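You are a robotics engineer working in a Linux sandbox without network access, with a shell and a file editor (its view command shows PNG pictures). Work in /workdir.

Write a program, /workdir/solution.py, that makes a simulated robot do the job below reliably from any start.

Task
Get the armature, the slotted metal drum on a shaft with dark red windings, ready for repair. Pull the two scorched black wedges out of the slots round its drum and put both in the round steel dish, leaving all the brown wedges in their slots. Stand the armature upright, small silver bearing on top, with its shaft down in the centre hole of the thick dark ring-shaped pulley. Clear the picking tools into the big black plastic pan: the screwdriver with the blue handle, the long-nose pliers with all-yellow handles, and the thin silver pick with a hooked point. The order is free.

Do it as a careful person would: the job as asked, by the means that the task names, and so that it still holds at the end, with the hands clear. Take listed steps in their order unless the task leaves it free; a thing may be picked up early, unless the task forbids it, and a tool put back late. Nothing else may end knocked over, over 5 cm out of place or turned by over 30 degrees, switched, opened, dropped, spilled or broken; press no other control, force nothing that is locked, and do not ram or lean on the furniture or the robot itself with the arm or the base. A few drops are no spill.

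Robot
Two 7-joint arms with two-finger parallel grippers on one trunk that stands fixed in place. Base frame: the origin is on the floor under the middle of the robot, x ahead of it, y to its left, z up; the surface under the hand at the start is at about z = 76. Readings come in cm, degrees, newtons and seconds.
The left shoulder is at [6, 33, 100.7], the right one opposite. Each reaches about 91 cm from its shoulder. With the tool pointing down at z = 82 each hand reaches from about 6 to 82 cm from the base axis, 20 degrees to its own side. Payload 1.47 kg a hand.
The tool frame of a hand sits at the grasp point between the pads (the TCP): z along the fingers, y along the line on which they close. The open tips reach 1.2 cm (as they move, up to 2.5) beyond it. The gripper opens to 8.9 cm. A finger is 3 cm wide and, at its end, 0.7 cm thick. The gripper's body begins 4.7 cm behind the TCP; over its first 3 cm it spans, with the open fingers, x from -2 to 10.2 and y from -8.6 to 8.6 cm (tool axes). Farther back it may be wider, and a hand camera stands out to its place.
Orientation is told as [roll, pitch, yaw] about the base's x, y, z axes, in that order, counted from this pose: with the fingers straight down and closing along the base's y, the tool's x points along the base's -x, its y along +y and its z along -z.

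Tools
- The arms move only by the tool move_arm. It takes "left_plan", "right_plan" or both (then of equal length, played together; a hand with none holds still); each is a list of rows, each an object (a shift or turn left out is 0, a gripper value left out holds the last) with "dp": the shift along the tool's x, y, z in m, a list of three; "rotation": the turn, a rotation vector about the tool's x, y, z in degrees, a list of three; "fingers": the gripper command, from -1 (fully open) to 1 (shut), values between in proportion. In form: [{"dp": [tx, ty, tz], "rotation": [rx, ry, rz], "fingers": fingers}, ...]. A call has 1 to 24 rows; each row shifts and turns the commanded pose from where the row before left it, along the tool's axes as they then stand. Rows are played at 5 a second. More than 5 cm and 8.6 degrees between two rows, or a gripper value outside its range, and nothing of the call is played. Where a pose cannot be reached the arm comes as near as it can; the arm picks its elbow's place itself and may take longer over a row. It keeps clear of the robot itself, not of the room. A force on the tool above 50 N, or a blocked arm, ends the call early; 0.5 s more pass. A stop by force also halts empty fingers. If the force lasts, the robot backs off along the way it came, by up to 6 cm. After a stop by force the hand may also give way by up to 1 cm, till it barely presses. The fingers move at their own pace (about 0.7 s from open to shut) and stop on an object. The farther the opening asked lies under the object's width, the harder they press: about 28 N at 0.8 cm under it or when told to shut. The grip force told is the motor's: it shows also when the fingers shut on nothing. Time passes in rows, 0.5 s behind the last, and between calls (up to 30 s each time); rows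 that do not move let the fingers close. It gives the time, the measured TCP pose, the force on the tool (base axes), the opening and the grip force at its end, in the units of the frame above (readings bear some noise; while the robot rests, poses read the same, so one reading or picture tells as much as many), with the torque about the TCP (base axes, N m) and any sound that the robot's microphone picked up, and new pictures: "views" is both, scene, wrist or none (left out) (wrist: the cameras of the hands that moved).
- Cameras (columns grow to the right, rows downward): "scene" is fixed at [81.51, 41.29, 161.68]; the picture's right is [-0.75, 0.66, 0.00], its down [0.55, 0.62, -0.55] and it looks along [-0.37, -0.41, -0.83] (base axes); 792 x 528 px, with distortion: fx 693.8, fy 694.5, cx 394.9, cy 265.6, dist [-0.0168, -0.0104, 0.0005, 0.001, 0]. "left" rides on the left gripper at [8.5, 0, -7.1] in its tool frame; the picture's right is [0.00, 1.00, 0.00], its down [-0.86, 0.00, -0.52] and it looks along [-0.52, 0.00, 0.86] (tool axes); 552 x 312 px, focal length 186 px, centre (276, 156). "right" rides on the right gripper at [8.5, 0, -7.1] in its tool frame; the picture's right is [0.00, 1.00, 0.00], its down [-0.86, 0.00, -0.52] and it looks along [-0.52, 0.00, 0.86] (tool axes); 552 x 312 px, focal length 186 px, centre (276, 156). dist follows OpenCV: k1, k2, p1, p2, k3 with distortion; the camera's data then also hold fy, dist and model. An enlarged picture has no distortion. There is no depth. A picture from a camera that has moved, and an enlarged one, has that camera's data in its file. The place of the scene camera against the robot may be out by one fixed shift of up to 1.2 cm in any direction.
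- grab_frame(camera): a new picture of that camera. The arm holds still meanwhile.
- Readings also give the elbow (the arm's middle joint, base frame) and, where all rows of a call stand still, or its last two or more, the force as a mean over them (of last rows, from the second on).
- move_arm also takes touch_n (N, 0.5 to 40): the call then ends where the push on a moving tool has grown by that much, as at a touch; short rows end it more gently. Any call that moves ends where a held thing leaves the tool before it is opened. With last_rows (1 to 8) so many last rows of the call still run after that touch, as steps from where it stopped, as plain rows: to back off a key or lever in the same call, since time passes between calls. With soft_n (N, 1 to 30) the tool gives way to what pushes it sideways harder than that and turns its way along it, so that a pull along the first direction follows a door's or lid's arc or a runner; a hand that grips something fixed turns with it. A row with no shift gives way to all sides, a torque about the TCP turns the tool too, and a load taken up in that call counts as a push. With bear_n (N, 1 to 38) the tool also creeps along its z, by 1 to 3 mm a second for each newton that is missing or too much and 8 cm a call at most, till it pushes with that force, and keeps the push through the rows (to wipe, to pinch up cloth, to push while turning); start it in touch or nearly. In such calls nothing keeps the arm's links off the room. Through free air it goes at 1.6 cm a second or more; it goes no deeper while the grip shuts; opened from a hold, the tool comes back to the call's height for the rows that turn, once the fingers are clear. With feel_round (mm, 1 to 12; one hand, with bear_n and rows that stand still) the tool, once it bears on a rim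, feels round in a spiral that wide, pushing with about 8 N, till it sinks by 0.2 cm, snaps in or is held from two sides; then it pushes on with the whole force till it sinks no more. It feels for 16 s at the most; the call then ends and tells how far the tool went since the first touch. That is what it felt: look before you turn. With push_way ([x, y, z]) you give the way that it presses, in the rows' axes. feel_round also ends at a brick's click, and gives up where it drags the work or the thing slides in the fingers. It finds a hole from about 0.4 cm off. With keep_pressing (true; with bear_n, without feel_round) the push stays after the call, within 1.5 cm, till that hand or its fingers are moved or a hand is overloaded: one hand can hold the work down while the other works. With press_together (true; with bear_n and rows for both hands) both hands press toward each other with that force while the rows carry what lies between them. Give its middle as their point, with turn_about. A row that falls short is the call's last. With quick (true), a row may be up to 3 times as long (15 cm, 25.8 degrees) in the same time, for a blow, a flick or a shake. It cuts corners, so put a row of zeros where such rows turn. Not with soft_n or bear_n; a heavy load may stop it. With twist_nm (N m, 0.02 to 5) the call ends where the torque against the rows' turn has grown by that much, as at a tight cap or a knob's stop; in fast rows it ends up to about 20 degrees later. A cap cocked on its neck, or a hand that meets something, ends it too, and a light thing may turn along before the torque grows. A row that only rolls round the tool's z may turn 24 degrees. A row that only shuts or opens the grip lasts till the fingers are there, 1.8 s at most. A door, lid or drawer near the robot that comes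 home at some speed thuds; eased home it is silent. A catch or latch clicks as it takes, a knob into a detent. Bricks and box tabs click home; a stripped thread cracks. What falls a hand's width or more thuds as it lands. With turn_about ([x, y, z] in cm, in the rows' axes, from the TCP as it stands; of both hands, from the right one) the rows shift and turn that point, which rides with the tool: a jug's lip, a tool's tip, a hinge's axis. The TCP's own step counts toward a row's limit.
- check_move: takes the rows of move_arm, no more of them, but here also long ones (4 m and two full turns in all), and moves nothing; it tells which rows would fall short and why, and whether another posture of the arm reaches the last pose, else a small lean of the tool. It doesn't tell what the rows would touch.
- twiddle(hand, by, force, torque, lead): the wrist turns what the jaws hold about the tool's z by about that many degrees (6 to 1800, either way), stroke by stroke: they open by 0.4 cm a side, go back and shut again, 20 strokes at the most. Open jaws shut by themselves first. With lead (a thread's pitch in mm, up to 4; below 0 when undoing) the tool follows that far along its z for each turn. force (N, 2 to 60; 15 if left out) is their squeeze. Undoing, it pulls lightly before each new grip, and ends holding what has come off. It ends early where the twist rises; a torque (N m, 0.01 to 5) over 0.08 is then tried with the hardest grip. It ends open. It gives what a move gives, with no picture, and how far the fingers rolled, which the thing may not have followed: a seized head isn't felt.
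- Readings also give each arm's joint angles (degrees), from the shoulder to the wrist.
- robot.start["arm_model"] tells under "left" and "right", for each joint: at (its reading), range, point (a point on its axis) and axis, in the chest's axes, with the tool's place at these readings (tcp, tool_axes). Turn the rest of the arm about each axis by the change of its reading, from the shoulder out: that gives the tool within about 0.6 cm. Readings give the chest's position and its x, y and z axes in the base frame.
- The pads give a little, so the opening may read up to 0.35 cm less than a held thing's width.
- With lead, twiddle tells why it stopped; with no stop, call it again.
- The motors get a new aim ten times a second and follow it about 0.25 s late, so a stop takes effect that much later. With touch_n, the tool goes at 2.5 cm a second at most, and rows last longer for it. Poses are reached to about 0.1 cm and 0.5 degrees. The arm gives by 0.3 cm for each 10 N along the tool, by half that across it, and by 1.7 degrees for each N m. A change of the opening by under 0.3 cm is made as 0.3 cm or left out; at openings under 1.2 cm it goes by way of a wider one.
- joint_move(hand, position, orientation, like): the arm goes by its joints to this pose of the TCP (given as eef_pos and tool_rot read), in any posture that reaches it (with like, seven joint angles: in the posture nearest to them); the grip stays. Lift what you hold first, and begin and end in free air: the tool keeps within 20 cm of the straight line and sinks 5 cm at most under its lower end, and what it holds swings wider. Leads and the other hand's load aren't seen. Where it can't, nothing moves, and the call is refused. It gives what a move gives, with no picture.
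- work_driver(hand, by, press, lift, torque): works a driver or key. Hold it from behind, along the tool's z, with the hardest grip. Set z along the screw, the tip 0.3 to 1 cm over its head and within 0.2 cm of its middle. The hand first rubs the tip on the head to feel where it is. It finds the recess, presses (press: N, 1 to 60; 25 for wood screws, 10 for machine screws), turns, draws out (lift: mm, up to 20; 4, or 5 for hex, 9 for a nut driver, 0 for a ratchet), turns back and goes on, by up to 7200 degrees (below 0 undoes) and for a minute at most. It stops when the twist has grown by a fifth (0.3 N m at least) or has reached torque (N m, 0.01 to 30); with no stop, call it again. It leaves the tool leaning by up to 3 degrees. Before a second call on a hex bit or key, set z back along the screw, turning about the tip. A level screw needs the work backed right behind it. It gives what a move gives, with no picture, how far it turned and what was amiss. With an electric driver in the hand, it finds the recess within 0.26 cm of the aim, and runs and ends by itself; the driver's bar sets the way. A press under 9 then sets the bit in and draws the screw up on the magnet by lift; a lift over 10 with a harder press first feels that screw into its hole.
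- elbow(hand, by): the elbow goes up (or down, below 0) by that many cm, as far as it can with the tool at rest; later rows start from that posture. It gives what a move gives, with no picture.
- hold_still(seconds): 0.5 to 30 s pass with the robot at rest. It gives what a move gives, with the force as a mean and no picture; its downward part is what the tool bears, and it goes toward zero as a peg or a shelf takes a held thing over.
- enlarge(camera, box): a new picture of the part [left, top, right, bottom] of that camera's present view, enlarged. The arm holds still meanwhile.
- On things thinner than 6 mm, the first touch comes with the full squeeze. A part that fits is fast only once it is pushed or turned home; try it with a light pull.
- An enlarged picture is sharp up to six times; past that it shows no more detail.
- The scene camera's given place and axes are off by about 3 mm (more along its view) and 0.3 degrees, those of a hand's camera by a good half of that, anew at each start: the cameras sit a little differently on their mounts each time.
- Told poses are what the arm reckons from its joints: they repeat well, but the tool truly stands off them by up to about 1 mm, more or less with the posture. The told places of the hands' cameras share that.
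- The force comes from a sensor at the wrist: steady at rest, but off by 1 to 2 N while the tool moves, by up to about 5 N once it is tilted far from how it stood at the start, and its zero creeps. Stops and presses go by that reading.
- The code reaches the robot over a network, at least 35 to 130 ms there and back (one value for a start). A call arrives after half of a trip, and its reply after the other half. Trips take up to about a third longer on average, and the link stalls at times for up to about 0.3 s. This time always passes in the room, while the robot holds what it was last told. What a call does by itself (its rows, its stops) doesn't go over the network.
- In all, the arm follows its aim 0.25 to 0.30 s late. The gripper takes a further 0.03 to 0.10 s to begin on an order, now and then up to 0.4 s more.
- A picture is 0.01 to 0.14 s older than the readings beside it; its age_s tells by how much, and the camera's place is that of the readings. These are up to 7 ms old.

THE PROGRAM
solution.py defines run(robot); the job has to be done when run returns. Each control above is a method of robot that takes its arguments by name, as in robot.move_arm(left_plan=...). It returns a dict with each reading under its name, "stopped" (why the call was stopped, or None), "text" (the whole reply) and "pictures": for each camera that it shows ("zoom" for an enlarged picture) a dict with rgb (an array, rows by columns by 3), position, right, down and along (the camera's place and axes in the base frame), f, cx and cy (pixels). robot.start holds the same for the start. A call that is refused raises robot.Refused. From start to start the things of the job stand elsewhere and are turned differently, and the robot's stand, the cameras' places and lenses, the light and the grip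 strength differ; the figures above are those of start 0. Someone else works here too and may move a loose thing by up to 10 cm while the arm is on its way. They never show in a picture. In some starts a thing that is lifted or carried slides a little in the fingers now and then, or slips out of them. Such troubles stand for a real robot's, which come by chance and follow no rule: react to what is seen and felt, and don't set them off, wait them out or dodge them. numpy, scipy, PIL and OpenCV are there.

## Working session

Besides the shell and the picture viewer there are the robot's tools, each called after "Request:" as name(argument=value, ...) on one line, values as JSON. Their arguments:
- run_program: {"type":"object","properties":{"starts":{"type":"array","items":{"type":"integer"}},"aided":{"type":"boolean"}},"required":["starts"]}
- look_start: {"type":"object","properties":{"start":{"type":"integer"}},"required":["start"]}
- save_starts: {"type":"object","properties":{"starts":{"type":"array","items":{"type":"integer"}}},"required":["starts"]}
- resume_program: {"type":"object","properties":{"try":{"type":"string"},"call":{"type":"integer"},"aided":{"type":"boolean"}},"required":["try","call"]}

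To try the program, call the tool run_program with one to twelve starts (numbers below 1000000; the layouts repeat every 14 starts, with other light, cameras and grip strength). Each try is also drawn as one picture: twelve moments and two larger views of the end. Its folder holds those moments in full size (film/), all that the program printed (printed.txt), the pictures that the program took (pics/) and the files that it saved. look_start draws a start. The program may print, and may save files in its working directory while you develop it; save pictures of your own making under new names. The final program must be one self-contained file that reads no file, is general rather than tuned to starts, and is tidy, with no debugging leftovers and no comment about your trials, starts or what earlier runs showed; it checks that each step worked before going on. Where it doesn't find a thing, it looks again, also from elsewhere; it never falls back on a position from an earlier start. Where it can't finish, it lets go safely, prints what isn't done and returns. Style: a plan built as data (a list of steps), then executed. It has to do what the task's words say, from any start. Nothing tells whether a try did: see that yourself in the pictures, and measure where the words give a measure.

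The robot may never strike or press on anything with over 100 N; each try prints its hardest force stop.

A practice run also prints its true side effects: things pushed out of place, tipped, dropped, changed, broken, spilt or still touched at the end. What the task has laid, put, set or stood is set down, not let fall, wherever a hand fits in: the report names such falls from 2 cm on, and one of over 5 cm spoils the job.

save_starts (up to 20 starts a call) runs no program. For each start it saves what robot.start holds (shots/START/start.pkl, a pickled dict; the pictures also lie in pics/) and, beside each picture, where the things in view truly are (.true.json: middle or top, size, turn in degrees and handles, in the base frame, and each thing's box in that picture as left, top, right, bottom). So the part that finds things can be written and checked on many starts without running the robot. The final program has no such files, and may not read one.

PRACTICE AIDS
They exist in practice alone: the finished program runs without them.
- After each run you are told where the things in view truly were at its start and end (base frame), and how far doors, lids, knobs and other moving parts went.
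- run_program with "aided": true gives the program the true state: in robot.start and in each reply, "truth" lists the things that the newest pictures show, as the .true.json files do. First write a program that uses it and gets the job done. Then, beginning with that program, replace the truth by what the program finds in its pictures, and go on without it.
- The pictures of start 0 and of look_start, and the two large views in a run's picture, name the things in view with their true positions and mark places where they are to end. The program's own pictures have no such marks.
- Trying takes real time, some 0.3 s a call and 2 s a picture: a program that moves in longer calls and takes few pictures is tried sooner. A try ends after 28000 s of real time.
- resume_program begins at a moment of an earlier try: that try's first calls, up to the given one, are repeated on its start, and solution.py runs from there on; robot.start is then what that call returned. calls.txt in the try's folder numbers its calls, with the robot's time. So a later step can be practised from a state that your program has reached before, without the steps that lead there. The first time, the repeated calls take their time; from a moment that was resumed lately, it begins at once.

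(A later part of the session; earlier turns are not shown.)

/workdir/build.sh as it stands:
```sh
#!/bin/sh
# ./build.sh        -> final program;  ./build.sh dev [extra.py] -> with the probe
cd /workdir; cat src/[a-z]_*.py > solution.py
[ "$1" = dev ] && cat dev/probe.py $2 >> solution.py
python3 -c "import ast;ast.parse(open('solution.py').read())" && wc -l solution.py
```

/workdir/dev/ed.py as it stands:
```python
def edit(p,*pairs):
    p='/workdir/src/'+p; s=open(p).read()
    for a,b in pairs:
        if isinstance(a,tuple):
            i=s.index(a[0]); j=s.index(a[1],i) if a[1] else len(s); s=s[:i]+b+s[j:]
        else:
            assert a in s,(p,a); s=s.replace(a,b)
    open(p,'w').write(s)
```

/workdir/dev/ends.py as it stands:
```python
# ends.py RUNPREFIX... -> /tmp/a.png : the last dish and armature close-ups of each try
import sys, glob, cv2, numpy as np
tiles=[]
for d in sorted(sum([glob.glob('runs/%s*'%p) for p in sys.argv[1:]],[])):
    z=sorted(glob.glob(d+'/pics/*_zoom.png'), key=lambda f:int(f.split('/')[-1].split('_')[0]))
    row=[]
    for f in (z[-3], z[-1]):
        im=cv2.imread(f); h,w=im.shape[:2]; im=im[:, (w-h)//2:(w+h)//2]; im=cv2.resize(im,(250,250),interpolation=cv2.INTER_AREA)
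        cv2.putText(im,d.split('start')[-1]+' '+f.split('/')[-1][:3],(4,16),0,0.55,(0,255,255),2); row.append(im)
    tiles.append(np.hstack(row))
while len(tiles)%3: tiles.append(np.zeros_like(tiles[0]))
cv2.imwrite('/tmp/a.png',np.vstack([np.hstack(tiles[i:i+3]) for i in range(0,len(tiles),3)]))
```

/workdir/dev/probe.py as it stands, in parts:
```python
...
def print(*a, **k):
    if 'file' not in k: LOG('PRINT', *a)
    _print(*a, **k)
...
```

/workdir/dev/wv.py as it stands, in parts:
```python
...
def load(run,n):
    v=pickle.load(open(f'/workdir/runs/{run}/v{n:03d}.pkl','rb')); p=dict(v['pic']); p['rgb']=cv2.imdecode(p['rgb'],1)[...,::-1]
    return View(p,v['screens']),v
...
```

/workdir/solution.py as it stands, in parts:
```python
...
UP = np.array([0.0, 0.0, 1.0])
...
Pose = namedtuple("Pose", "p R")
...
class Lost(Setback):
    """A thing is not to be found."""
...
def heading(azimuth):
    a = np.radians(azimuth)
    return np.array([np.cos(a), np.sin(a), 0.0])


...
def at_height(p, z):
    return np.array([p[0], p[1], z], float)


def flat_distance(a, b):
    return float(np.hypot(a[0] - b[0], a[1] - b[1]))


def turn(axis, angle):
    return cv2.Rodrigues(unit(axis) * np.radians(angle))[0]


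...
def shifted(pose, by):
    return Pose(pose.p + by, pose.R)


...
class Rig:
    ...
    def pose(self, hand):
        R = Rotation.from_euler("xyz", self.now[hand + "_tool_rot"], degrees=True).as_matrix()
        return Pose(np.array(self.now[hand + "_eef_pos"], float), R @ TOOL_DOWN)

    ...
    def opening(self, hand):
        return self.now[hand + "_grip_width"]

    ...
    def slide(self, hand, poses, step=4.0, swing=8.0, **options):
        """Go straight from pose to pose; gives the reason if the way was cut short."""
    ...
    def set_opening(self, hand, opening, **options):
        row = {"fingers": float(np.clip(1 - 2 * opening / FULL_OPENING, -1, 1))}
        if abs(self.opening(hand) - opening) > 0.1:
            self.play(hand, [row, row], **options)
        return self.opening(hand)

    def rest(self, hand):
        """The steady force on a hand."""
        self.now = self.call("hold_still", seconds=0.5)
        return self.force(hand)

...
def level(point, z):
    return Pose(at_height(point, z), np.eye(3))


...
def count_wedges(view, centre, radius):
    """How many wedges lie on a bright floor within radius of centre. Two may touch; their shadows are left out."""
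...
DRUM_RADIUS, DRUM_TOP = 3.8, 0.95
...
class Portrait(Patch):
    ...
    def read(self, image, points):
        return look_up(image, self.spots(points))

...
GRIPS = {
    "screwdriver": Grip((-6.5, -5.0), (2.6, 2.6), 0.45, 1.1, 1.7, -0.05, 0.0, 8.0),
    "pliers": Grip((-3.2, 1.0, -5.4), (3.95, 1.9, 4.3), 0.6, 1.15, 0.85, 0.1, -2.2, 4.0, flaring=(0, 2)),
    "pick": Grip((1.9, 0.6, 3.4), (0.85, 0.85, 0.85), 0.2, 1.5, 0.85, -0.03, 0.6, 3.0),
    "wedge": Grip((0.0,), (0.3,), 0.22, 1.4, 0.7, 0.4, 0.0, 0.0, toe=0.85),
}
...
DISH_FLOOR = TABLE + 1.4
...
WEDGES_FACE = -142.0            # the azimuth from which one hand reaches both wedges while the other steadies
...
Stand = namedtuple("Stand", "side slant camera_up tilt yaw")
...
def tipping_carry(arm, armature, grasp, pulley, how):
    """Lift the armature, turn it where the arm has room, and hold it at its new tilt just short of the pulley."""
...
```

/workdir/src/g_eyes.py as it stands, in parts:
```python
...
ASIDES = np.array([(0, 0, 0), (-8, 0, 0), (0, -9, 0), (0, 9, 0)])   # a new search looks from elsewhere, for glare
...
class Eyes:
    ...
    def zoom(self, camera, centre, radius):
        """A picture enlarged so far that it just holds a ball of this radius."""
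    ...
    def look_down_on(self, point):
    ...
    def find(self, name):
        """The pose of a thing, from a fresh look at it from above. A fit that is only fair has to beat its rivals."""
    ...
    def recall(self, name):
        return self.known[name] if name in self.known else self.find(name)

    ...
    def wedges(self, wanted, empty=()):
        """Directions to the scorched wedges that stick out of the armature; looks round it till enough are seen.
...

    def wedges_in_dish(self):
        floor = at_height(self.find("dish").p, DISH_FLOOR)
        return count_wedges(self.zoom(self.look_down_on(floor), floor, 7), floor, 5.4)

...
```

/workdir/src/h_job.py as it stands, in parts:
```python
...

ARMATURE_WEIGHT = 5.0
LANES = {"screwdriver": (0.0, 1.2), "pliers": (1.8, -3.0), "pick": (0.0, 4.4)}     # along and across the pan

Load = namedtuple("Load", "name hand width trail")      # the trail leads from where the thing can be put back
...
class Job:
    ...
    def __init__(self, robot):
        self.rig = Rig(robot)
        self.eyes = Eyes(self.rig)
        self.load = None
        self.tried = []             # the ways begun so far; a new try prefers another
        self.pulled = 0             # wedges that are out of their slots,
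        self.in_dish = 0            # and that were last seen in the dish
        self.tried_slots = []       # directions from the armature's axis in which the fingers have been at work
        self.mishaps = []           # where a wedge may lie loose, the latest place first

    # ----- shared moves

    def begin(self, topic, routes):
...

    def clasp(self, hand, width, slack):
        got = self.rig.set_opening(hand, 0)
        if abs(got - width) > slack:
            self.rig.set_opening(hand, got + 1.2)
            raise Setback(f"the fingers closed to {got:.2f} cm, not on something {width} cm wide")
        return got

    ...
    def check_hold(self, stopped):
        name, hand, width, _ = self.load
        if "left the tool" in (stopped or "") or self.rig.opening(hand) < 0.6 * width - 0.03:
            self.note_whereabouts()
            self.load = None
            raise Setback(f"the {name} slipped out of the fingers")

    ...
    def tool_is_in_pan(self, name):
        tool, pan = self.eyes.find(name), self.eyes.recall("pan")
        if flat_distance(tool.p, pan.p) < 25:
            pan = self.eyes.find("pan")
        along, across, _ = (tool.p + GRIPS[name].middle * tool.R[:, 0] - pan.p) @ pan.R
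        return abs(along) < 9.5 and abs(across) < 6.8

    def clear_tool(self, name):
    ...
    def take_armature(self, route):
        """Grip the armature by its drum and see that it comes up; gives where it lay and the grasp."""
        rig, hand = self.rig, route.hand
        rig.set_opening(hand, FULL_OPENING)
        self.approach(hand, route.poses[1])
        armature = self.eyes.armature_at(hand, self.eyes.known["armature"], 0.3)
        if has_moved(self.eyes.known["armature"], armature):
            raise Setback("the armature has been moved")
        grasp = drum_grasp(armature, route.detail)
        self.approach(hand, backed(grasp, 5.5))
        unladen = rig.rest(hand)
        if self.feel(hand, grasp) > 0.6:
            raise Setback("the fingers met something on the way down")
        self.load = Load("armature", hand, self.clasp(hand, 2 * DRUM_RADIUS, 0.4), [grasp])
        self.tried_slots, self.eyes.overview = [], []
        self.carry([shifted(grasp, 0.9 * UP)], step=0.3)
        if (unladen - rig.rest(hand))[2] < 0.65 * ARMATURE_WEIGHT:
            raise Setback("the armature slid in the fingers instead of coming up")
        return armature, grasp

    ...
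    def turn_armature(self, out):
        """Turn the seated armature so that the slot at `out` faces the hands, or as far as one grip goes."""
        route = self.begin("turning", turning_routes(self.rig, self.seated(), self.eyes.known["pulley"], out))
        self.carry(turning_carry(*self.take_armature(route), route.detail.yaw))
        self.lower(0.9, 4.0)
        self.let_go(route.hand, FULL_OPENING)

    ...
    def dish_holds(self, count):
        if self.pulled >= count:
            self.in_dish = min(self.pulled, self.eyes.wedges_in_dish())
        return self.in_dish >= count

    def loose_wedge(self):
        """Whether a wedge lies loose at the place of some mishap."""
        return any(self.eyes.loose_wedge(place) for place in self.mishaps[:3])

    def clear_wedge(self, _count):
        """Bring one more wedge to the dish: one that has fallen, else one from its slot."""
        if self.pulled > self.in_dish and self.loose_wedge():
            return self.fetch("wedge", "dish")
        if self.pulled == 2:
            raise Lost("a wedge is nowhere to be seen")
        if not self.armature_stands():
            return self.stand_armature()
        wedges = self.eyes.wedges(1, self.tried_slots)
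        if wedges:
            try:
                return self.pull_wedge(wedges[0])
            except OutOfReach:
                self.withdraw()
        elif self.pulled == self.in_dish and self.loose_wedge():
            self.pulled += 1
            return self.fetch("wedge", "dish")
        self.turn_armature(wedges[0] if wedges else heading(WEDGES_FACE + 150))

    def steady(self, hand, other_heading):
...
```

```bash
cd /workdir; cat > /tmp/e.py <<'EOF'
exec(open('/workdir/dev/ed.py').read())
edit('g_eyes.py',
(('    def wedges_in_dish(self):','    def loose_wedge'),'''    def wedges_in_dish(self, expected):
        """How many wedges lie in the dish. One on its edge hardly shows from above, so too few call for more looks."""
        floor, count = at_height(self.find("dish").p, DISH_FLOOR), 0
        for aside in ASIDES:
            if count < expected:
                with suppress(OutOfReach):
                    view = self.zoom(self.look_down_on(floor + aside), floor, 7)
                    count = max(count, count_wedges(view, floor, 5.4))
        return count

'''))
edit('h_job.py',
('''        self.mishaps = []           # where a wedge may lie loose, the latest place first
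''','''        self.mishaps = []           # where a wedge may lie loose, the latest place first
        self.blind_turns = 0        # how often the armature was turned in search of a wedge
        self.cleared = set()        # the tools that have been seen in the pan
'''),
('''    def clasp(self, hand, width, slack):
        got = self.rig.set_opening(hand, 0)
''','''    def clasp(self, hand, width, slack, limit=0.0):
        """Shut the fingers on something about so wide, though never to less than limit; gives their opening."""
        got = self.rig.set_opening(hand, limit)
'''),
('''self.rig.opening(hand) < 0.6 * width - 0.03:''','''self.rig.opening(hand) < least:'''),
('''        name, hand, width, _ = self.load
''','''        name, hand, width, _ = self.load
        least = DRUM_SQUEEZE + 0.4 if name == "armature" else 0.6 * width - 0.03
'''),
('''ARMATURE_WEIGHT = 5.0
''','''ARMATURE_WEIGHT = 5.0
DRUM_SQUEEZE = 6.2      # an opening that grips the drum at full force but spares the wedges if the drum slips out
'''),
('self.clasp(hand, 2 * DRUM_RADIUS, 0.4), [grasp])','self.clasp(hand, 2 * DRUM_RADIUS, 0.4, DRUM_SQUEEZE), [grasp])'),
('''        tool, pan = self.eyes.find(name), self.eyes.recall("pan")
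        if flat_distance(tool.p, pan.p) < 25:
            pan = self.eyes.find("pan")
        along, across, _ = (tool.p + GRIPS[name].middle * tool.R[:, 0] - pan.p) @ pan.R
        return abs(along) < 9.5 and abs(across) < 6.8
''','''        if name not in self.cleared:
            tool, pan = self.eyes.find(name), self.eyes.recall("pan")
            if flat_distance(tool.p, pan.p) < 25:
                pan = self.eyes.find("pan")
            along, across, _ = (tool.p + GRIPS[name].middle * tool.R[:, 0] - pan.p) @ pan.R
            if abs(along) < 9.5 and abs(across) < 6.8:
                self.cleared.add(name)
        return name in self.cleared
'''),
('self.eyes.wedges_in_dish())','self.eyes.wedges_in_dish(self.pulled))'),
('''        self.turn_armature(wedges[0] if wedges else heading(WEDGES_FACE + 150))
''','''        elif self.blind_turns >= 4:
            raise Lost("no scorched wedge shows round the drum")
        self.blind_turns += not wedges
        self.turn_armature(wedges[0] if wedges else heading(WEDGES_FACE + 150))
'''))
EOF
python3 /tmp/e.py; ./build.sh; awk 'length>120' solution.py; grep -n "clasp left\|clasp right" runs/04[0-7]*/log.txt runs/036*/log.txt | grep " 7\.[0-9]" | head -12; ls runs/048_start225/pics/*.png | wc -l
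```

```text
1901 solution.py
runs/036_start125/log.txt:17:  clasp left 7.56 N 21.9
runs/036_start126/log.txt:16:  clasp left 7.56 N 26.1
runs/036_start127/log.txt:17:  clasp left 7.56 N 28.1
runs/036_start128/log.txt:17:  clasp left 7.56 N 28.0
runs/036_start129/log.txt:17:  clasp left 7.57 N 22.7
runs/036_start130/log.txt:17:  clasp left 7.57 N 27.7
536
```

```bash
cd /workdir; cat > dev/x_state.py <<'EOF'

# ===== DEV: repeat a carry with the limited squeeze
def run(robot):
    st = pickle_start = None
    import pickle
    first = pickle.load(open('/workdir/shots/1/start.pkl', 'rb')) if False else None
    class R(Rig):
        def __init__(self, robot): self.robot, self.now = robot, robot.start
    rig = R(robot); hand = 'left'
    grasp = rig.pose(hand)
    print(rig.set_opening(hand, DRUM_SQUEEZE), rig.now['left_finger_force'], rig.now['time_s'])
    rig.slide(hand, [shifted(grasp, 0.9 * UP)], step=0.3); print(rig.rest(hand))
    arm = Pose(np.array([62.7, 0.2, 80.2]), turn(UP, -132) @ turn([0, 1, 0], 53))
    class A:
        def drawn_in(self, pose, m): return pose
    way = tipping_carry(A(), arm, grasp, level(np.array([75.2, 3.1, 0]), 80.1), Stand(0, 45, True, 0, 166))
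    print(rig.slide(hand, way, step=2.5))
    print(rig.now['text'][:230], rig.now['text'][-200:])
    for k in range(2):
        r = robot.grab_frame(camera='left')
        print([(t['name'], t.get('centre'), t.get('yaw'), t.get('tilt')) for t in r.get('truth', []) if 'sco' in t['name'] or 'armat' in t['name']])
        r = robot.hold_still(seconds=1.5)
EOF
cat src/[a-z]_*.py dev/x_state.py > solution.py
```

```text
(no output)
```

Request:
resume_program(try="048_start225", call=47, aided=true)

```text
start 225: the program ran to its end; ended at 91 s after 9 calls; force stops 0; side effects: none; picture: runs/051_start225/film.png
truly, at the start (base frame, cm): scorched slot wedge middle [64.1, 0.1, 83.7], turned -132.0 degrees; steel parts dish middle [31.1, -40.3, 78.1], turned -18.0 degrees; scorched slot wedge middle [61.6, 2.0, 83.3], turned -132.0 degrees; armature middle [62.7, 0.2, 80.2], turned -132.0 degrees; pulley bore top [75.2, 3.1, 76.8], turned -90.0 degrees; screwdriver middle [67.0, -20.1, 77.8], turned 17.0 degrees; drain pan middle [30.7, -9.6, 78.9], turned -2.0 degrees; long nose pliers middle [69.5, -24.1, 77.0], turned 14.0 degrees; hook pick middle [59.7, 6.9, 76.9], turned -32.0 degrees; compressor shaft middle [57.6, 20.4, 87.8], turned to -0.0 degrees (shut 0.0, open 360.0); socket wrench middle [53.4, 10.0, 76.8], turned 4.0 degrees; compressor middle [58.0, 21.1, 82.0], turned -90.0 degrees; armature bearing middle [60.4, -2.4, 82.9], turned to -0.0 degrees (shut 0.0, open 360.0); slot wedge middle [65.4, 0.2, 82.4], turned -132.0 degrees; cold chisel middle [62.9, 13.3, 77.0], turned 1.0 degrees; long nose pliers handle middle [68.2, -22.8, 77.0], turned to 0.0 degrees (shut 0.0, open 32.0)
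truly, at the end (base frame, cm): scorched slot wedge middle [63.4, 1.1, 83.7], turned 44.0 degrees; steel parts dish middle [31.1, -40.3, 78.1], turned -18.0 degrees; scorched slot wedge middle [65.3, -1.3, 83.0], turned 44.0 degrees; armature middle [64.4, 1.0, 80.2], turned 44.0 degrees; pulley bore top [75.2, 3.1, 76.8], turned -90.0 degrees; screwdriver middle [67.0, -20.1, 77.8], turned 17.0 degrees; drain pan middle [30.7, -9.6, 78.9], turned -2.0 degrees; long nose pliers middle [69.5, -24.1, 77.0], turned 14.0 degrees; hook pick middle [57.4, 5.7, 76.9], turned -86.0 degrees; slot wedge middle [62.9, -0.5, 82.9], turned 44.0 degrees; slot wedge middle [63.5, -1.3, 82.6], turned 44.0 degrees; slot wedge middle [62.0, 1.5, 82.6], turned 44.0 degrees; armature bearing middle [67.6, 2.7, 82.8], turned to -3.5 degrees (shut 0.0, open 360.0); screw middle [66.6, -2.9, 76.8], turned -80.0 degrees; extension bar middle [61.4, -5.6, 77.0], turned -164.0 degrees; thrust washer middle [68.8, -4.8, 76.6], turned -90.0 degrees
truly, parts that move: compressor shaft turns from 0 (shut) to 360 (open) degrees: -0 at the start, -0 to -0 on the way, -0 at the end; armature bearing turns from 0 (shut) to 360 (open) degrees: -0 at the start, -3.5 to -0 on the way, -3.5 at the end; long nose pliers handle turns from 0 (shut) to 32 (open) degrees: 0 at the start, 0 to 0 on the way, 0 at the end; puller tip slides from -50 (shut) to 20 (open) mm: -0 at the start, -0 to -0 on the way, -0 at the end; puller right jaw turns from -8 (shut) to 30 (open) degrees: -0 at the start, -0 to -0 on the way, -0 at the end; pulley bearing turns from 0 (shut) to 360 (open) degrees: -0 at the start, -0 to -0 on the way, -0 at the end
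7.56 27.7 76.7
[ 0.3  0.3 -5.1]
stopped in row 9 (left hand): the held thing left the tool; the commanded pose is now the measured one
time_s: 86.7
left_eef_pos: [63.25, 0.31, 84.71]
left_tool_rot: [-1.1, 45.5, -147.4]
left_ft_force: [-0.3, 0.1, -0.9]
left_moment: [0.01, -0.06, -0.06]
left_grip_width: 6.19
left_finger_force: 0.0
left_joint angles: [58.2, 41.2, -2 0.0, 100.71]
chest axes: [[1.0, 0.0001, 0.0001], [-0.0001, 1.0, 0.0002], [-0.0001, -0.0002, 1.0]]
stopped in row 9 (left hand): the held thing left the tool; the commanded pose is now the measured one
[('scorched slot wedge', [63.4, 1.1, 83.7], 43.0, 53), ('scorched slot wedge', [65.3, -1.2, 83.0], 43.0, 53), ('armature', [64.4, 1.0, 80.2], 43.0, 53), ('armature bearing', [67.6, 2.8, 82.8], None, None)]
[('scorched slot wedge', [63.4, 1.1, 83.7], 44.0, 53), ('scorched slot wedge', [65.3, -1.3, 83.0], 44.0, 53), ('armature', [64.4, 1.0, 80.2], 44.0, 53), ('armature bearing', [67.6, 2.7, 82.8], None, None)]
```

```bash
cd /workdir; ./build.sh; cp solution.py dev/final_v4.py
```

```text
1901 solution.py
```

Request:
run_program(starts=[228,229,230,231,232,233,234,235,236,237])

```text
start 228: the program ran to its end; ended at 549 s after 273 calls; force stops 0; side effects: none; picture: runs/052_start228/film.png
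truly, at the start (base frame, cm): scorched slot wedge middle [64.1, 5.1, 83.7], turned -132.0 degrees; steel parts dish middle [39.5, -8.4, 78.1], turned 104.0 degrees; scorched slot wedge middle [61.6, 7.0, 83.3], turned -132.0 degrees; armature middle [62.7, 5.2, 80.2], turned -132.0 degrees; pulley bore top [75.2, 8.1, 76.8], turned -90.0 degrees; screwdriver middle [67.0, -15.1, 77.8], turned 17.0 degrees; drain pan middle [28.7, 25.3, 78.9], turned -93.0 degrees; long nose pliers middle [69.5, -19.1, 77.0], turned 14.0 degrees; hook pick middle [59.7, 11.9, 76.9], turned -32.0 degrees; compressor shaft middle [57.6, 25.4, 87.8], turned to -0.0 degrees (shut 0.0, open 360.0); armature bearing middle [60.4, 2.6, 82.9], turned to -0.0 degrees (shut 0.0, open 360.0); socket wrench middle [53.4, 15.0, 76.8], turned 4.0 degrees; compressor middle [58.0, 26.1, 82.0], turned -90.0 degrees; wire scrap middle [54.5, 3.4, 76.6], turned -82.0 degrees; extension bar middle [61.4, -0.6, 77.0], turned -164.0 degrees; deep socket middle [64.2, -4.5, 77.3], turned -129.0 degrees
truly, at the end (base frame, cm): scorched slot wedge middle [40.4, -6.0, 77.6], turned 109.0 degrees; steel parts dish middle [39.5, -8.4, 78.1], turned 104.0 degrees; armature middle [74.9, 8.2, 82.3], turned 29.0 degrees; screwdriver middle [26.5, 25.8, 77.7], turned 100.0 degrees; drain pan middle [28.7, 25.3, 78.9], turned -94.0 degrees; long nose pliers middle [32.4, 27.4, 76.9], turned 88.0 degrees; hook pick middle [24.7, 25.7, 76.8], turned -93.0 degrees
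truly, parts that move: compressor shaft turns from 0 (shut) to 360 (open) degrees: -0 at the start, -0 to -0 on the way, -0 at the end; armature bearing turns from 0 (shut) to 360 (open) degrees: -0 at the start, -0.1 to 2.1 on the way, 2.1 at the end; long nose pliers handle turns from 0 (shut) to 32 (open) degrees: 0 at the start, 0 to 0 on the way, 0 at the end; puller tip slides from -50 (shut) to 20 (open) mm: -0 at the start, -0 to -0 on the way, -0 at the end; puller right jaw turns from -8 (shut) to 30 (open) degrees: -0 at the start, -0 to -0 on the way, -0 at the end; pulley bearing turns from 0 (shut) to 360 (open) degrees: -0 at the start, -0 to -0 on the way, 0 at the end; puller left jaw turns from -8 (shut) to 30 (open) degrees: -0 at the start, -0 to -0 on the way, -0 at the end; puller screw turns from 0 (shut) to 360 (open) degrees: -0 at the start, -0 to -0 on the way, -0 at the end
The job is done.

start 229: the program ran to its end; ended at 538 s after 269 calls; force stops 0; side effects: none; picture: runs/052_start229/film.png
truly, at the start (base frame, cm): scorched slot wedge middle [69.1, 5.1, 83.7], turned -132.0 degrees; steel parts dish middle [45.3, -31.9, 78.1], turned -3.0 degrees; scorched slot wedge middle [66.6, 7.0, 83.3], turned -132.0 degrees; armature middle [67.7, 5.2, 80.2], turned -132.0 degrees; pulley bore top [80.2, 8.1, 76.8], turned -90.0 degrees; screwdriver middle [72.0, -15.1, 77.8], turned 17.0 degrees; drain pan middle [34.1, -4.2, 78.9], turned -75.0 degrees; long nose pliers middle [74.5, -19.1, 77.0], turned 14.0 degrees; hook pick middle [64.7, 11.9, 76.9], turned -32.0 degrees; compressor shaft middle [62.6, 25.4, 87.8], turned to -0.0 degrees (shut 0.0, open 360.0); armature bearing middle [65.4, 2.6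, 82.9], turned to -0.0 degrees (shut 0.0, open 360.0); socket wrench middle [58.4, 15.0, 76.8], turned 4.0 degrees; wire scrap middle [59.5, 3.4, 76.6], turned -82.0 degrees; extension bar middle [66.4, -0.6, 77.0], turned -164.0 degrees; compressor middle [63.0, 26.1, 82.0], turned -90.0 degrees; deep socket middle [69.2, -4.5, 77.3], turned -129.0 degrees
truly, at the end (base frame, cm): steel parts dish middle [45.3, -31.9, 78.1], turned -3.0 degrees; armature middle [79.9, 8.2, 82.3], turned 31.0 degrees; screwdriver middle [31.9, -4.9, 77.7], turned -87.0 degrees; drain pan middle [34.0, -4.2, 78.9], turned -74.0 degrees; long nose pliers middle [36.7, -5.9, 76.9], turned -74.0 degrees; hook pick middle [29.9, -5.0, 76.8], turned -76.0 degrees
truly, parts that move: compressor shaft turns from 0 (shut) to 360 (open) degrees: -0 at the start, -0 to -0 on the way, -0 at the end; armature bearing turns from 0 (shut) to 360 (open) degrees: -0 at the start, -7.4 to 0.1 on the way, -5 at the end; long nose pliers handle turns from 0 (shut) to 32 (open) degrees: 0 at the start, 0 to 0 on the way, 0 at the end; puller tip slides from -50 (shut) to 20 (open) mm: -0 at the start, -0 to -0 on the way, -0 at the end; puller right jaw turns from -8 (shut) to 30 (open) degrees: -0 at the start, -0 to -0 on the way, -0 at the end; pulley bearing turns from 0 (shut) to 360 (open) degrees: -0 at the start, -0 to -0 on the way, -0 at the end
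The job is done.

start 230: the program ran to its end; ended at 571 s after 290 calls; force stops 0; side effects: none; picture: runs/052_start230/film.png
truly, at the start (base frame, cm): scorched slot wedge middle [64.1, 5.1, 83.7], turned -132.0 degrees; steel parts dish middle [36.8, -12.0, 78.1], turned 7.0 degrees; scorched slot wedge middle [61.6, 7.0, 83.3], turned -132.0 degrees; armature middle [62.7, 5.2, 80.2], turned -132.0 degrees; pulley bore top [75.2, 8.1, 76.8], turned -90.0 degrees; screwdriver middle [67.0, -15.1, 77.8], turned 17.0 degrees; drain pan middle [33.5, 12.3, 78.9], turned -80.0 degrees; long nose pliers middle [69.5, -19.1, 77.0], turned 14.0 degrees; hook pick middle [59.7, 11.9, 76.9], turned -32.0 degrees; compressor shaft middle [57.6, 25.4, 87.8], turned to -0.0 degrees (shut 0.0, open 360.0); socket wrench middle [53.4, 15.0, 76.8], turned 4.0 degrees; armature bearing middle [60.4, 2.6, 82.9], turned to -0.0 degrees (shut 0.0, open 360.0); compressor middle [58.0, 26.1, 82.0], turned -90.0 degrees; extension bar middle [61.4, -0.6, 77.0], turned -164.0 degrees; slot wedge middle [65.4, 5.2, 82.4], turned -132.0 degrees; deep socket middle [64.2, -4.5, 77.3], turned -129.0 degrees
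truly, at the end (base frame, cm): steel parts dish middle [36.8, -12.0, 78.1], turned 7.0 degrees; scorched slot wedge middle [37.2, -14.2, 77.6], turned -39.0 degrees; armature middle [75.1, 8.2, 82.3], turned 34.0 degrees; screwdriver middle [31.5, 12.1, 77.7], turned 109.0 degrees; drain pan middle [33.3, 12.3, 78.9], turned -80.0 degrees; long nose pliers middle [36.7, 13.7, 76.9], turned 100.0 degrees; hook pick middle [29.4, 11.5, 76.8], turned -79.0 degrees
truly, parts that move: compressor shaft turns from 0 (shut) to 360 (open) degrees: -0 at the start, -0 to -0 on the way, -0 at the end; armature bearing turns from 0 (shut) to 360 (open) degrees: -0 at the start, -4.4 to -0 on the way, -4.4 at the end; long nose pliers handle turns from 0 (shut) to 32 (open) degrees: 0 at the start, 0 to 0 on the way, 0 at the end; puller tip slides from -50 (shut) to 20 (open) mm: -0 at the start, -0 to -0 on the way, -0 at the end; puller right jaw turns from -8 (shut) to 30 (open) degrees: -0 at the start, -0 to -0 on the way, -0 at the end; pulley bearing turns from 0 (shut) to 360 (open) degrees: -0 at the start, -0 to -0 on the way, 0 at the end; puller left jaw turns from -8 (shut) to 30 (open) degrees: -0 at the start, -0 to -0 on the way, -0 at the end; puller screw turns from 0 (shut) to 360 (open) degrees: -0 at the start, -0 to -0 on the way, -0 at the end
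Setback on the way to 'the armature stands upright in the pulley': the armature slid in the fingers instead of coming up.
The job is done.

start 231: the program ran to its end; ended at 588 s after 291 calls; force stops 0; side effects: none; picture: runs/052_start231/film.png
truly, at the start (base frame, cm): scorched slot wedge middle [64.1, 0.1, 83.7], turned -132.0 degrees; steel parts dish middle [38.5, -24.5, 78.1], turned -83.0 degrees; scorched slot wedge middle [61.6, 2.0, 83.3], turned -132.0 degrees; armature middle [62.7, 0.2, 80.2], turned -132.0 degrees; pulley bore top [75.2, 3.1, 76.8], turned -90.0 degrees; screwdriver middle [67.0, -20.1, 77.8], turned 17.0 degrees; drain pan middle [30.8, 20.9, 78.9], turned -163.0 degrees; long nose pliers middle [69.5, -24.1, 77.0], turned 14.0 degrees; hook pick middle [59.7, 6.9, 76.9], turned -32.0 degrees; compressor shaft middle [57.6, 20.4, 87.8], turned to -0.0 degrees (shut 0.0, open 360.0); compressor middle [58.0, 21.1, 82.0], turned -90.0 degrees; armature bearing middle [60.4, -2.4, 82.9], turned to -0.0 degrees (shut 0.0, open 360.0); socket wrench middle [53.4, 10.0, 76.8], turned 4.0 degrees; wire scrap middle [54.5, -1.6, 76.6], turned -82.0 degrees; extension bar middle [61.4, -5.6, 77.0], turned -164.0 degrees; deep socket middle [64.2, -9.5, 77.3], turned -129.0 degrees
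truly, at the end (base frame, cm): steel parts dish middle [38.5, -24.5, 78.1], turned -83.0 degrees; armature middle [75.3, 3.1, 82.3], turned 21.0 degrees; screwdriver middle [30.5, 23.1, 77.7], turned 22.0 degrees; drain pan middle [30.8, 21.1, 78.9], turned -163.0 degrees; long nose pliers middle [33.8, 18.1, 76.9], turned 14.0 degrees; hook pick middle [29.7, 25.5, 76.8], turned 17.0 degrees
truly, parts that move: compressor shaft turns from 0 (shut) to 360 (open) degrees: -0 at the start, -0 to -0 on the way, -0 at the end; armature bearing turns from 0 (shut) to 360 (open) degrees: -0 at the start, -0.2 to 12.9 on the way, 12.9 at the end; long nose pliers handle turns from 0 (shut) to 32 (open) degrees: 0 at the start, 0 to 0 on the way, 0 at the end; puller tip slides from -50 (shut) to 20 (open) mm: -0 at the start, -0 to -0 on the way, -0 at the end; puller right jaw turns from -8 (shut) to 30 (open) degrees: -0 at the start, -0 to -0 on the way, -0 at the end; puller screw turns from 0 (shut) to 360 (open) degrees: -0 at the start, -0 to -0 on the way, -0 at the end; pulley bearing turns from 0 (shut) to 360 (open) degrees: -0 at the start, -0 to -0 on the way, 0 at the end; puller left jaw turns from -8 (shut) to 30 (open) degrees: -0 at the start, -0 to -0 on the way, -0 at the end
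Setback on the way to 'the pliers lie in the pan': the pliers slipped out of the fingers.
The job is done.

start 232: the program ran to its end; ended at 566 s after 285 calls; force stops 0; side effects: none; picture: runs/052_start232/film.png
truly, at the start (base frame, cm): scorched slot wedge middle [64.1, 5.2, 83.7], turned -132.0 degrees; steel parts dish middle [33.1, -14.8, 78.1], turned 59.0 degrees; scorched slot wedge middle [61.6, 7.0, 83.3], turned -132.0 degrees; armature middle [62.7, 5.2, 80.2], turned -132.0 degrees; pulley bore top [75.2, 8.1, 76.8], turned -90.0 degrees; screwdriver middle [67.0, -15.1, 77.8], turned 17.0 degrees; drain pan middle [27.7, 17.6, 78.9], turned -84.0 degrees; long nose pliers middle [69.5, -19.1, 77.0], turned 14.0 degrees; hook pick middle [59.7, 11.9, 76.9], turned -32.0 degrees; compressor shaft middle [57.6, 25.4, 87.8], turned to -0.0 degrees (shut 0.0, open 360.0); socket wrench middle [53.4, 15.0, 76.8], turned 4.0 degrees; armature bearing middle [60.4, 2.6, 82.9], turned to -0.0 degrees (shut 0.0, open 360.0); compressor middle [58.0, 26.1, 82.0], turned -90.0 degrees; wire scrap middle [54.5, 3.4, 76.6], turned -82.0 degrees; cold chisel middle [62.9, 18.4, 77.0], turned 1.0 degrees; extension bar middle [61.4, -0.6, 77.0], turned -164.0 degrees
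truly, at the end (base frame, cm): steel parts dish middle [33.1, -14.8, 78.1], turned 59.0 degrees; armature middle [75.6, 8.2, 82.3], turned 29.0 degrees; screwdriver middle [26.7, 17.2, 77.7], turned 103.0 degrees; drain pan middle [28.0, 17.7, 78.9], turned -84.0 degrees; long nose pliers middle [31.5, 19.8, 76.9], turned 96.0 degrees; hook pick middle [24.5, 16.9, 76.8], turned -84.0 degrees
truly, parts that move: compressor shaft turns from 0 (shut) to 360 (open) degrees: -0 at the start, -0 to -0 on the way, -0 at the end; armature bearing turns from 0 (shut) to 360 (open) degrees: -0 at the start, -2.6 to -0 on the way, -0.8 at the end; long nose pliers handle turns from 0 (shut) to 32 (open) degrees: 0 at the start, 0 to 0 on the way, 0 at the end; puller tip slides from -50 (shut) to 20 (open) mm: -0 at the start, -0 to -0 on the way, -0 at the end; puller right jaw turns from -8 (shut) to 30 (open) degrees: -0 at the start, -0 to -0 on the way, -0 at the end; pulley bearing turns from 0 (shut) to 360 (open) degrees: -0 at the start, -0 to -0 on the way, 0 at the end; puller left jaw turns from -8 (shut) to 30 (open) degrees: -0 at the start, -0 to -0 on the way, -0 at the end; plier case lid turns from 0 (shut) to 180 (open) degrees: 180 at the start, 180 to 180 on the way, 180 at the end
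The job is done.

start 233: the program ran to its end; ended at 570 s after 282 calls; force stops 0; side effects: none; picture: runs/052_start233/film.png
truly, at the start (base frame, cm): scorched slot wedge middle [64.1, 5.1, 83.7], turned -132.0 degrees; steel parts dish middle [38.9, -19.1, 78.1], turned -174.0 degrees; scorched slot wedge middle [61.6, 7.0, 83.3], turned -132.0 degrees; armature middle [62.7, 5.2, 80.2], turned -132.0 degrees; pulley bore top [75.2, 8.1, 76.8], turned -90.0 degrees; screwdriver middle [67.0, -15.1, 77.8], turned 17.0 degrees; drain pan middle [29.0, 33.1, 78.9], turned -111.0 degrees; long nose pliers middle [69.5, -19.1, 77.0], turned 14.0 degrees; hook pick middle [59.7, 11.9, 76.9], turned -32.0 degrees; compressor shaft middle [57.6, 25.4, 87.8], turned to -0.0 degrees (shut 0.0, open 360.0); compressor middle [58.0, 26.1, 82.0], turned -90.0 degrees; socket wrench middle [53.4, 15.0, 76.8], turned 4.0 degrees; cold chisel middle [62.9, 18.3, 77.0], turned 1.0 degrees; armature bearing middle [60.4, 2.6, 82.9], turned to -0.0 degrees (shut 0.0, open 360.0); slot wedge middle [65.4, 5.2, 82.4], turned -132.0 degrees; slot wedge middle [65.7, 4.3, 81.8], turned -132.0 degrees
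truly, at the end (base frame, cm): scorched slot wedge middle [39.9, -17.0, 77.6], turned 95.0 degrees; steel parts dish middle [38.9, -19.1, 78.1], turned -174.0 degrees; scorched slot wedge middle [39.6, -21.1, 77.6], turned -51.0 degrees; armature middle [75.0, 8.0, 82.3], turned 35.0 degrees; pulley bore top [75.2, 8.1, 76.8], turned -90.0 degrees; screwdriver middle [26.9, 33.4, 77.7], turned 73.0 degrees; drain pan middle [28.6, 33.2, 78.9], turned -112.0 degrees; long nose pliers middle [32.4, 33.5, 76.9], turned 70.0 degrees; hook pick middle [24.1, 34.9, 76.8], turned 69.0 degrees; long nose pliers handle middle [30.6, 33.2, 76.9], turned to 0.0 degrees (shut 0.0, open 32.0)
truly, parts that move: compressor shaft turns from 0 (shut) to 360 (open) degrees: -0 at the start, -0 to -0 on the way, -0 at the end; armature bearing turns from 0 (shut) to 360 (open) degrees: -0 at the start, -7.1 to 0.1 on the way, -7.1 at the end; long nose pliers handle turns from 0 (shut) to 32 (open) degrees: 0 at the start, 0 to 0 on the way, 0 at the end; puller tip slides from -50 (shut) to 20 (open) mm: -0 at the start, -0 to -0 on the way, -0 at the end; puller right jaw turns from -8 (shut) to 30 (open) degrees: -0 at the start, -0 to -0 on the way, -0 at the end; puller screw turns from 0 (shut) to 360 (open) degrees: -0 at the start, -0 to -0 on the way, -0 at the end; pulley bearing turns from 0 (shut) to 360 (open) degrees: 0 at the start, 0 to 0 on the way, 0 at the end
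The job is done.

start 234: the program ran to its end; ended at 622 s after 296 calls; force stops 0; side effects: none; picture: runs/052_start234/film.png
truly, at the start (base frame, cm): scorched slot wedge middle [69.1, 10.2, 83.7], turned -132.0 degrees; steel parts dish middle [43.1, -28.2, 78.1], turned -20.0 degrees; scorched slot wedge middle [66.6, 12.0, 83.3], turned -132.0 degrees; armature middle [67.7, 10.2, 80.2], turned -132.0 degrees; pulley bore top [80.2, 13.1, 76.8], turned -90.0 degrees; screwdriver middle [72.0, -10.1, 77.8], turned 17.0 degrees; drain pan middle [36.2, 40.8, 78.9], turned -50.0 degrees; long nose pliers middle [74.5, -14.1, 77.0], turned 14.0 degrees; hook pick middle [64.7, 16.9, 76.9], turned -32.0 degrees; compressor shaft middle [62.6, 30.4, 87.8], turned to -0.0 degrees (shut 0.0, open 360.0); armature bearing middle [65.4, 7.6, 82.9], turned to -0.0 degrees (shut 0.0, open 360.0); extension bar middle [66.4, 4.4, 77.0], turned -164.0 degrees; socket wrench middle [58.4, 20.0, 76.8], turned 4.0 degrees; deep socket middle [69.2, 0.6, 77.3], turned -129.0 degrees; compressor middle [63.0, 31.1, 82.0], turned -90.0 degrees; long nose pliers handle middle [73.2, -12.8, 77.0], turned to 0.0 degrees (shut 0.0, open 32.0)
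truly, at the end (base frame, cm): steel parts dish middle [43.1, -28.2, 78.1], turned -20.0 degrees; armature middle [80.3, 13.0, 82.3], turned 28.0 degrees; screwdriver middle [35.6, 39.6, 77.7], turned 134.0 degrees; drain pan middle [36.4, 40.8, 78.9], turned -50.0 degrees; long nose pliers middle [38.3, 44.3, 76.9], turned 131.0 degrees; hook pick middle [33.5, 38.2, 76.8], turned -51.0 degrees; long nose pliers handle middle [37.7, 42.5, 76.9], turned to 0.0 degrees (shut 0.0, open 32.0)
truly, parts that move: compressor shaft turns from 0 (shut) to 360 (open) degrees: -0 at the start, -0 to -0 on the way, -0 at the end; armature bearing turns from 0 (shut) to 360 (open) degrees: -0 at the start, -0.1 to -0 on the way, -0.1 at the end; long nose pliers handle turns from 0 (shut) to 32 (open) degrees: 0 at the start, 0 to 0 on the way, 0 at the end; puller tip slides from -50 (shut) to 20 (open) mm: -0 at the start, -0 to -0 on the way, -0 at the end; puller right jaw turns from -8 (shut) to 30 (open) degrees: -0 at the start, -0 to -0 on the way, -0 at the end; pulley bearing turns from 0 (shut) to 360 (open) degrees: -0 at the start, -0 to -0 on the way, 0 at the end; puller left jaw turns from -8 (shut) to 30 (open) degrees: -0 at the start, -0 to -0 on the way, -0 at the end
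The job is done.

start 235: the program ran to its end; ended at 526 s after 272 calls; force stops 0; side effects: none; picture: runs/052_start235/film.png
truly, at the start (base frame, cm): scorched slot wedge middle [69.1, 0.1, 83.7], turned -132.0 degrees; steel parts dish middle [40.1, -37.0, 78.1], turned 112.0 degrees; scorched slot wedge middle [66.6, 2.0, 83.3], turned -132.0 degrees; armature middle [67.7, 0.2, 80.2], turned -132.0 degrees; pulley bore top [80.2, 3.1, 76.8], turned -90.0 degrees; screwdriver middle [72.0, -20.1, 77.8], turned 17.0 degrees; drain pan middle [35.0, -7.5, 78.9], turned -60.0 degrees; long nose pliers middle [74.5, -24.1, 77.0], turned 14.0 degrees; hook pick middle [64.7, 6.9, 76.9], turned -32.0 degrees; compressor shaft middle [62.6, 20.4, 87.8], turned to -0.0 degrees (shut 0.0, open 360.0); socket wrench middle [58.4, 10.0, 76.8], turned 4.0 degrees; compressor middle [63.0, 21.1, 82.0], turned -90.0 degrees; armature bearing middle [65.4, -2.4, 82.9], turned to -0.0 degrees (shut 0.0, open 360.0); cold chisel middle [67.9, 13.3, 77.0], turned 1.0 degrees; slot wedge middle [70.4, 0.2, 82.4], turned -132.0 degrees; 8 mm spanner middle [71.1, 7.4, 76.7], turned 147.0 degrees
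truly, at the end (base frame, cm): steel parts dish middle [40.1, -37.0, 78.1], turned 112.0 degrees; armature middle [80.3, 3.2, 82.3], turned 29.0 degrees; screwdriver middle [33.3, -8.8, 77.7], turned -73.0 degrees; drain pan middle [34.7, -7.7, 78.9], turned -60.0 degrees; long nose pliers middle [37.5, -8.4, 76.9], turned -61.0 degrees; hook pick middle [31.2, -9.9, 76.8], turned -60.0 degrees
truly, parts that move: compressor shaft turns from 0 (shut) to 360 (open) degrees: -0 at the start, -0 to -0 on the way, -0 at the end; armature bearing turns from 0 (shut) to 360 (open) degrees: -0 at the start, -1.6 to 1.1 on the way, 0.1 at the end; long nose pliers handle turns from 0 (shut) to 32 (open) degrees: 0 at the start, 0 to 0 on the way, 0 at the end; puller tip slides from -50 (shut) to 20 (open) mm: -0 at the start, -0 to -0 on the way, -0 at the end; puller right jaw turns from -8 (shut) to 30 (open) degrees: -0 at the start, -0 to -0 on the way, -0 at the end; pulley bearing turns from 0 (shut) to 360 (open) degrees: -0 at the start, -0 to -0 on the way, -0 at the end; puller left jaw turns from -8 (shut) to 30 (open) degrees: -0 at the start, -0 to -0 on the way, -0 at the end; puller screw turns from 0 (shut) to 360 (open) degrees: -0 at the start, -0 to -0 on the way, -0 at the end
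The job is done.

start 236: the program ran to its end; ended at 525 s after 266 calls; force stops 0; side effects: none; picture: runs/052_start236/film.png
truly, at the start (base frame, cm): scorched slot wedge middle [64.1, 0.1, 83.7], turned -132.0 degrees; steel parts dish middle [32.1, -38.9, 78.1], turned 85.0 degrees; scorched slot wedge middle [61.6, 2.0, 83.3], turned -132.0 degrees; armature middle [62.7, 0.2, 80.2], turned -132.0 degrees; pulley bore top [75.2, 3.1, 76.8], turned -90.0 degrees; screwdriver middle [67.0, -20.1, 77.8], turned 17.0 degrees; drain pan middle [33.7, 6.3, 78.9], turned -72.0 degrees; long nose pliers middle [69.5, -24.1, 77.0], turned 14.0 degrees; hook pick middle [59.7, 6.9, 76.9], turned -32.0 degrees; compressor shaft middle [57.6, 20.4, 87.8], turned to -0.0 degrees (shut 0.0, open 360.0); socket wrench middle [53.4, 10.0, 76.8], turned 4.0 degrees; compressor middle [58.0, 21.1, 82.0], turned -90.0 degrees; armature bearing middle [60.4, -2.4, 82.9], turned to -0.0 degrees (shut 0.0, open 360.0); slot wedge middle [63.3, 2.5, 82.8], turned -132.0 degrees; slot wedge middle [64.2, 1.8, 82.9], turned -132.0 degrees; wire scrap middle [54.5, -1.6, 76.6], turned -82.0 degrees
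truly, at the end (base frame, cm): steel parts dish middle [32.1, -38.9, 78.1], turned 85.0 degrees; armature middle [75.3, 3.2, 82.3], turned 36.0 degrees; screwdriver middle [31.8, 6.0, 77.7], turned -78.0 degrees; drain pan middle [33.6, 6.3, 78.9], turned -71.0 degrees; long nose pliers middle [36.1, 5.4, 76.9], turned -72.0 degrees; hook pick middle [29.6, 5.0, 76.8], turned -70.0 degrees
truly, parts that move: compressor shaft turns from 0 (shut) to 360 (open) degrees: -0 at the start, -0 to -0 on the way, -0 at the end; armature bearing turns from 0 (shut) to 360 (open) degrees: -0 at the start, -7.1 to -0 on the way, -7.1 at the end; long nose pliers handle turns from 0 (shut) to 32 (open) degrees: 0 at the start, 0 to 0 on the way, -0 at the end; puller tip slides from -50 (shut) to 20 (open) mm: -0 at the start, -0 to -0 on the way, -0 at the end; puller right jaw turns from -8 (shut) to 30 (open) degrees: -0 at the start, -0 to -0 on the way, -0 at the end; pulley bearing turns from 0 (shut) to 360 (open) degrees: -0 at the start, -0 to -0 on the way, 0 at the end; puller screw turns from 0 (shut) to 360 (open) degrees: -0 at the start, -0 to -0 on the way, -0 at the end
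The job is done.

start 237: the program ran to its end; ended at 571 s after 272 calls; force stops 0; side effects: none; picture: runs/052_start237/film.png
truly, at the start (base frame, cm): scorched slot wedge middle [64.1, 5.1, 83.7], turned -132.0 degrees; steel parts dish middle [42.2, -38.0, 78.1], turned -90.0 degrees; scorched slot wedge middle [61.6, 7.0, 83.3], turned -132.0 degrees; armature middle [62.7, 5.2, 80.2], turned -132.0 degrees; pulley bore top [75.2, 8.1, 76.8], turned -90.0 degrees; screwdriver middle [67.0, -15.1, 77.8], turned 17.0 degrees; drain pan middle [33.1, 28.7, 78.9], turned -75.0 degrees; long nose pliers middle [69.5, -19.1, 77.0], turned 14.0 degrees; hook pick middle [59.7, 11.9, 76.9], turned -32.0 degrees; compressor shaft middle [57.6, 25.4, 87.8], turned to -0.0 degrees (shut 0.0, open 360.0); compressor middle [58.0, 26.1, 82.0], turned -90.0 degrees; armature bearing middle [60.4, 2.6, 82.9], turned to -0.0 degrees (shut 0.0, open 360.0); socket wrench middle [53.4, 15.0, 76.8], turned 4.0 degrees; wire scrap middle [54.5, 3.4, 76.6], turned -82.0 degrees; extension bar middle [61.4, -0.6, 77.0], turned -164.0 degrees; deep socket middle [64.2, -4.5, 77.3], turned -129.0 degrees
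truly, at the end (base frame, cm): steel parts dish middle [42.2, -38.0, 78.1], turned -90.0 degrees; armature middle [75.3, 8.2, 82.3], turned 22.0 degrees; screwdriver middle [31.4, 28.2, 77.7], turned 106.0 degrees; drain pan middle [33.0, 28.7, 78.9], turned -75.0 degrees; long nose pliers middle [36.1, 31.8, 76.9], turned 103.0 degrees; hook pick middle [29.0, 27.9, 76.8], turned -75.0 degrees
truly, parts that move: compressor shaft turns from 0 (shut) to 360 (open) degrees: -0 at the start, -0 to -0 on the way, -0 at the end; armature bearing turns from 0 (shut) to 360 (open) degrees: -0 at the start, -1 to 7 on the way, 7 at the end; long nose pliers handle turns from 0 (shut) to 32 (open) degrees: 0 at the start, 0 to 0.1 on the way, 0.1 at the end; puller tip slides from -50 (shut) to 20 (open) mm: -0 at the start, -0 to -0 on the way, -0 at the end; puller right jaw turns from -8 (shut) to 30 (open) degrees: -0 at the start, -0 to -0 on the way, -0 at the end; pulley bearing turns from 0 (shut) to 360 (open) degrees: -0 at the start, -0 to -0 on the way, 0 at the end; puller screw turns from 0 (shut) to 360 (open) degrees: -0 at the start, -0 to -0 on the way, -0 at the end
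The job is done.
```

```bash
cd /workdir; python3 dev/ends.py 052; cp /tmp/a.png /tmp/ends052.png; python3 - <<'EOF'
import cv2,glob,numpy as np
tiles=[]
for d in sorted(glob.glob('/workdir/runs/052_*')):
    f=sorted(glob.glob(d+'/film/*.png'))[-1]; im=cv2.imread(f); im=cv2.resize(im,(396,264),interpolation=cv2.INTER_AREA)
    cv2.putText(im,d[-3:],(4,16),0,0.55,(0,255,255),2); tiles.append(im)
while len(tiles)%4: tiles.append(np.zeros_like(tiles[0]))
cv2.imwrite('/tmp/b.png',np.vstack([np.hstack(tiles[i:i+4]) for i in range(0,len(tiles),4)]))
EOF
```

```text
(no output)
```

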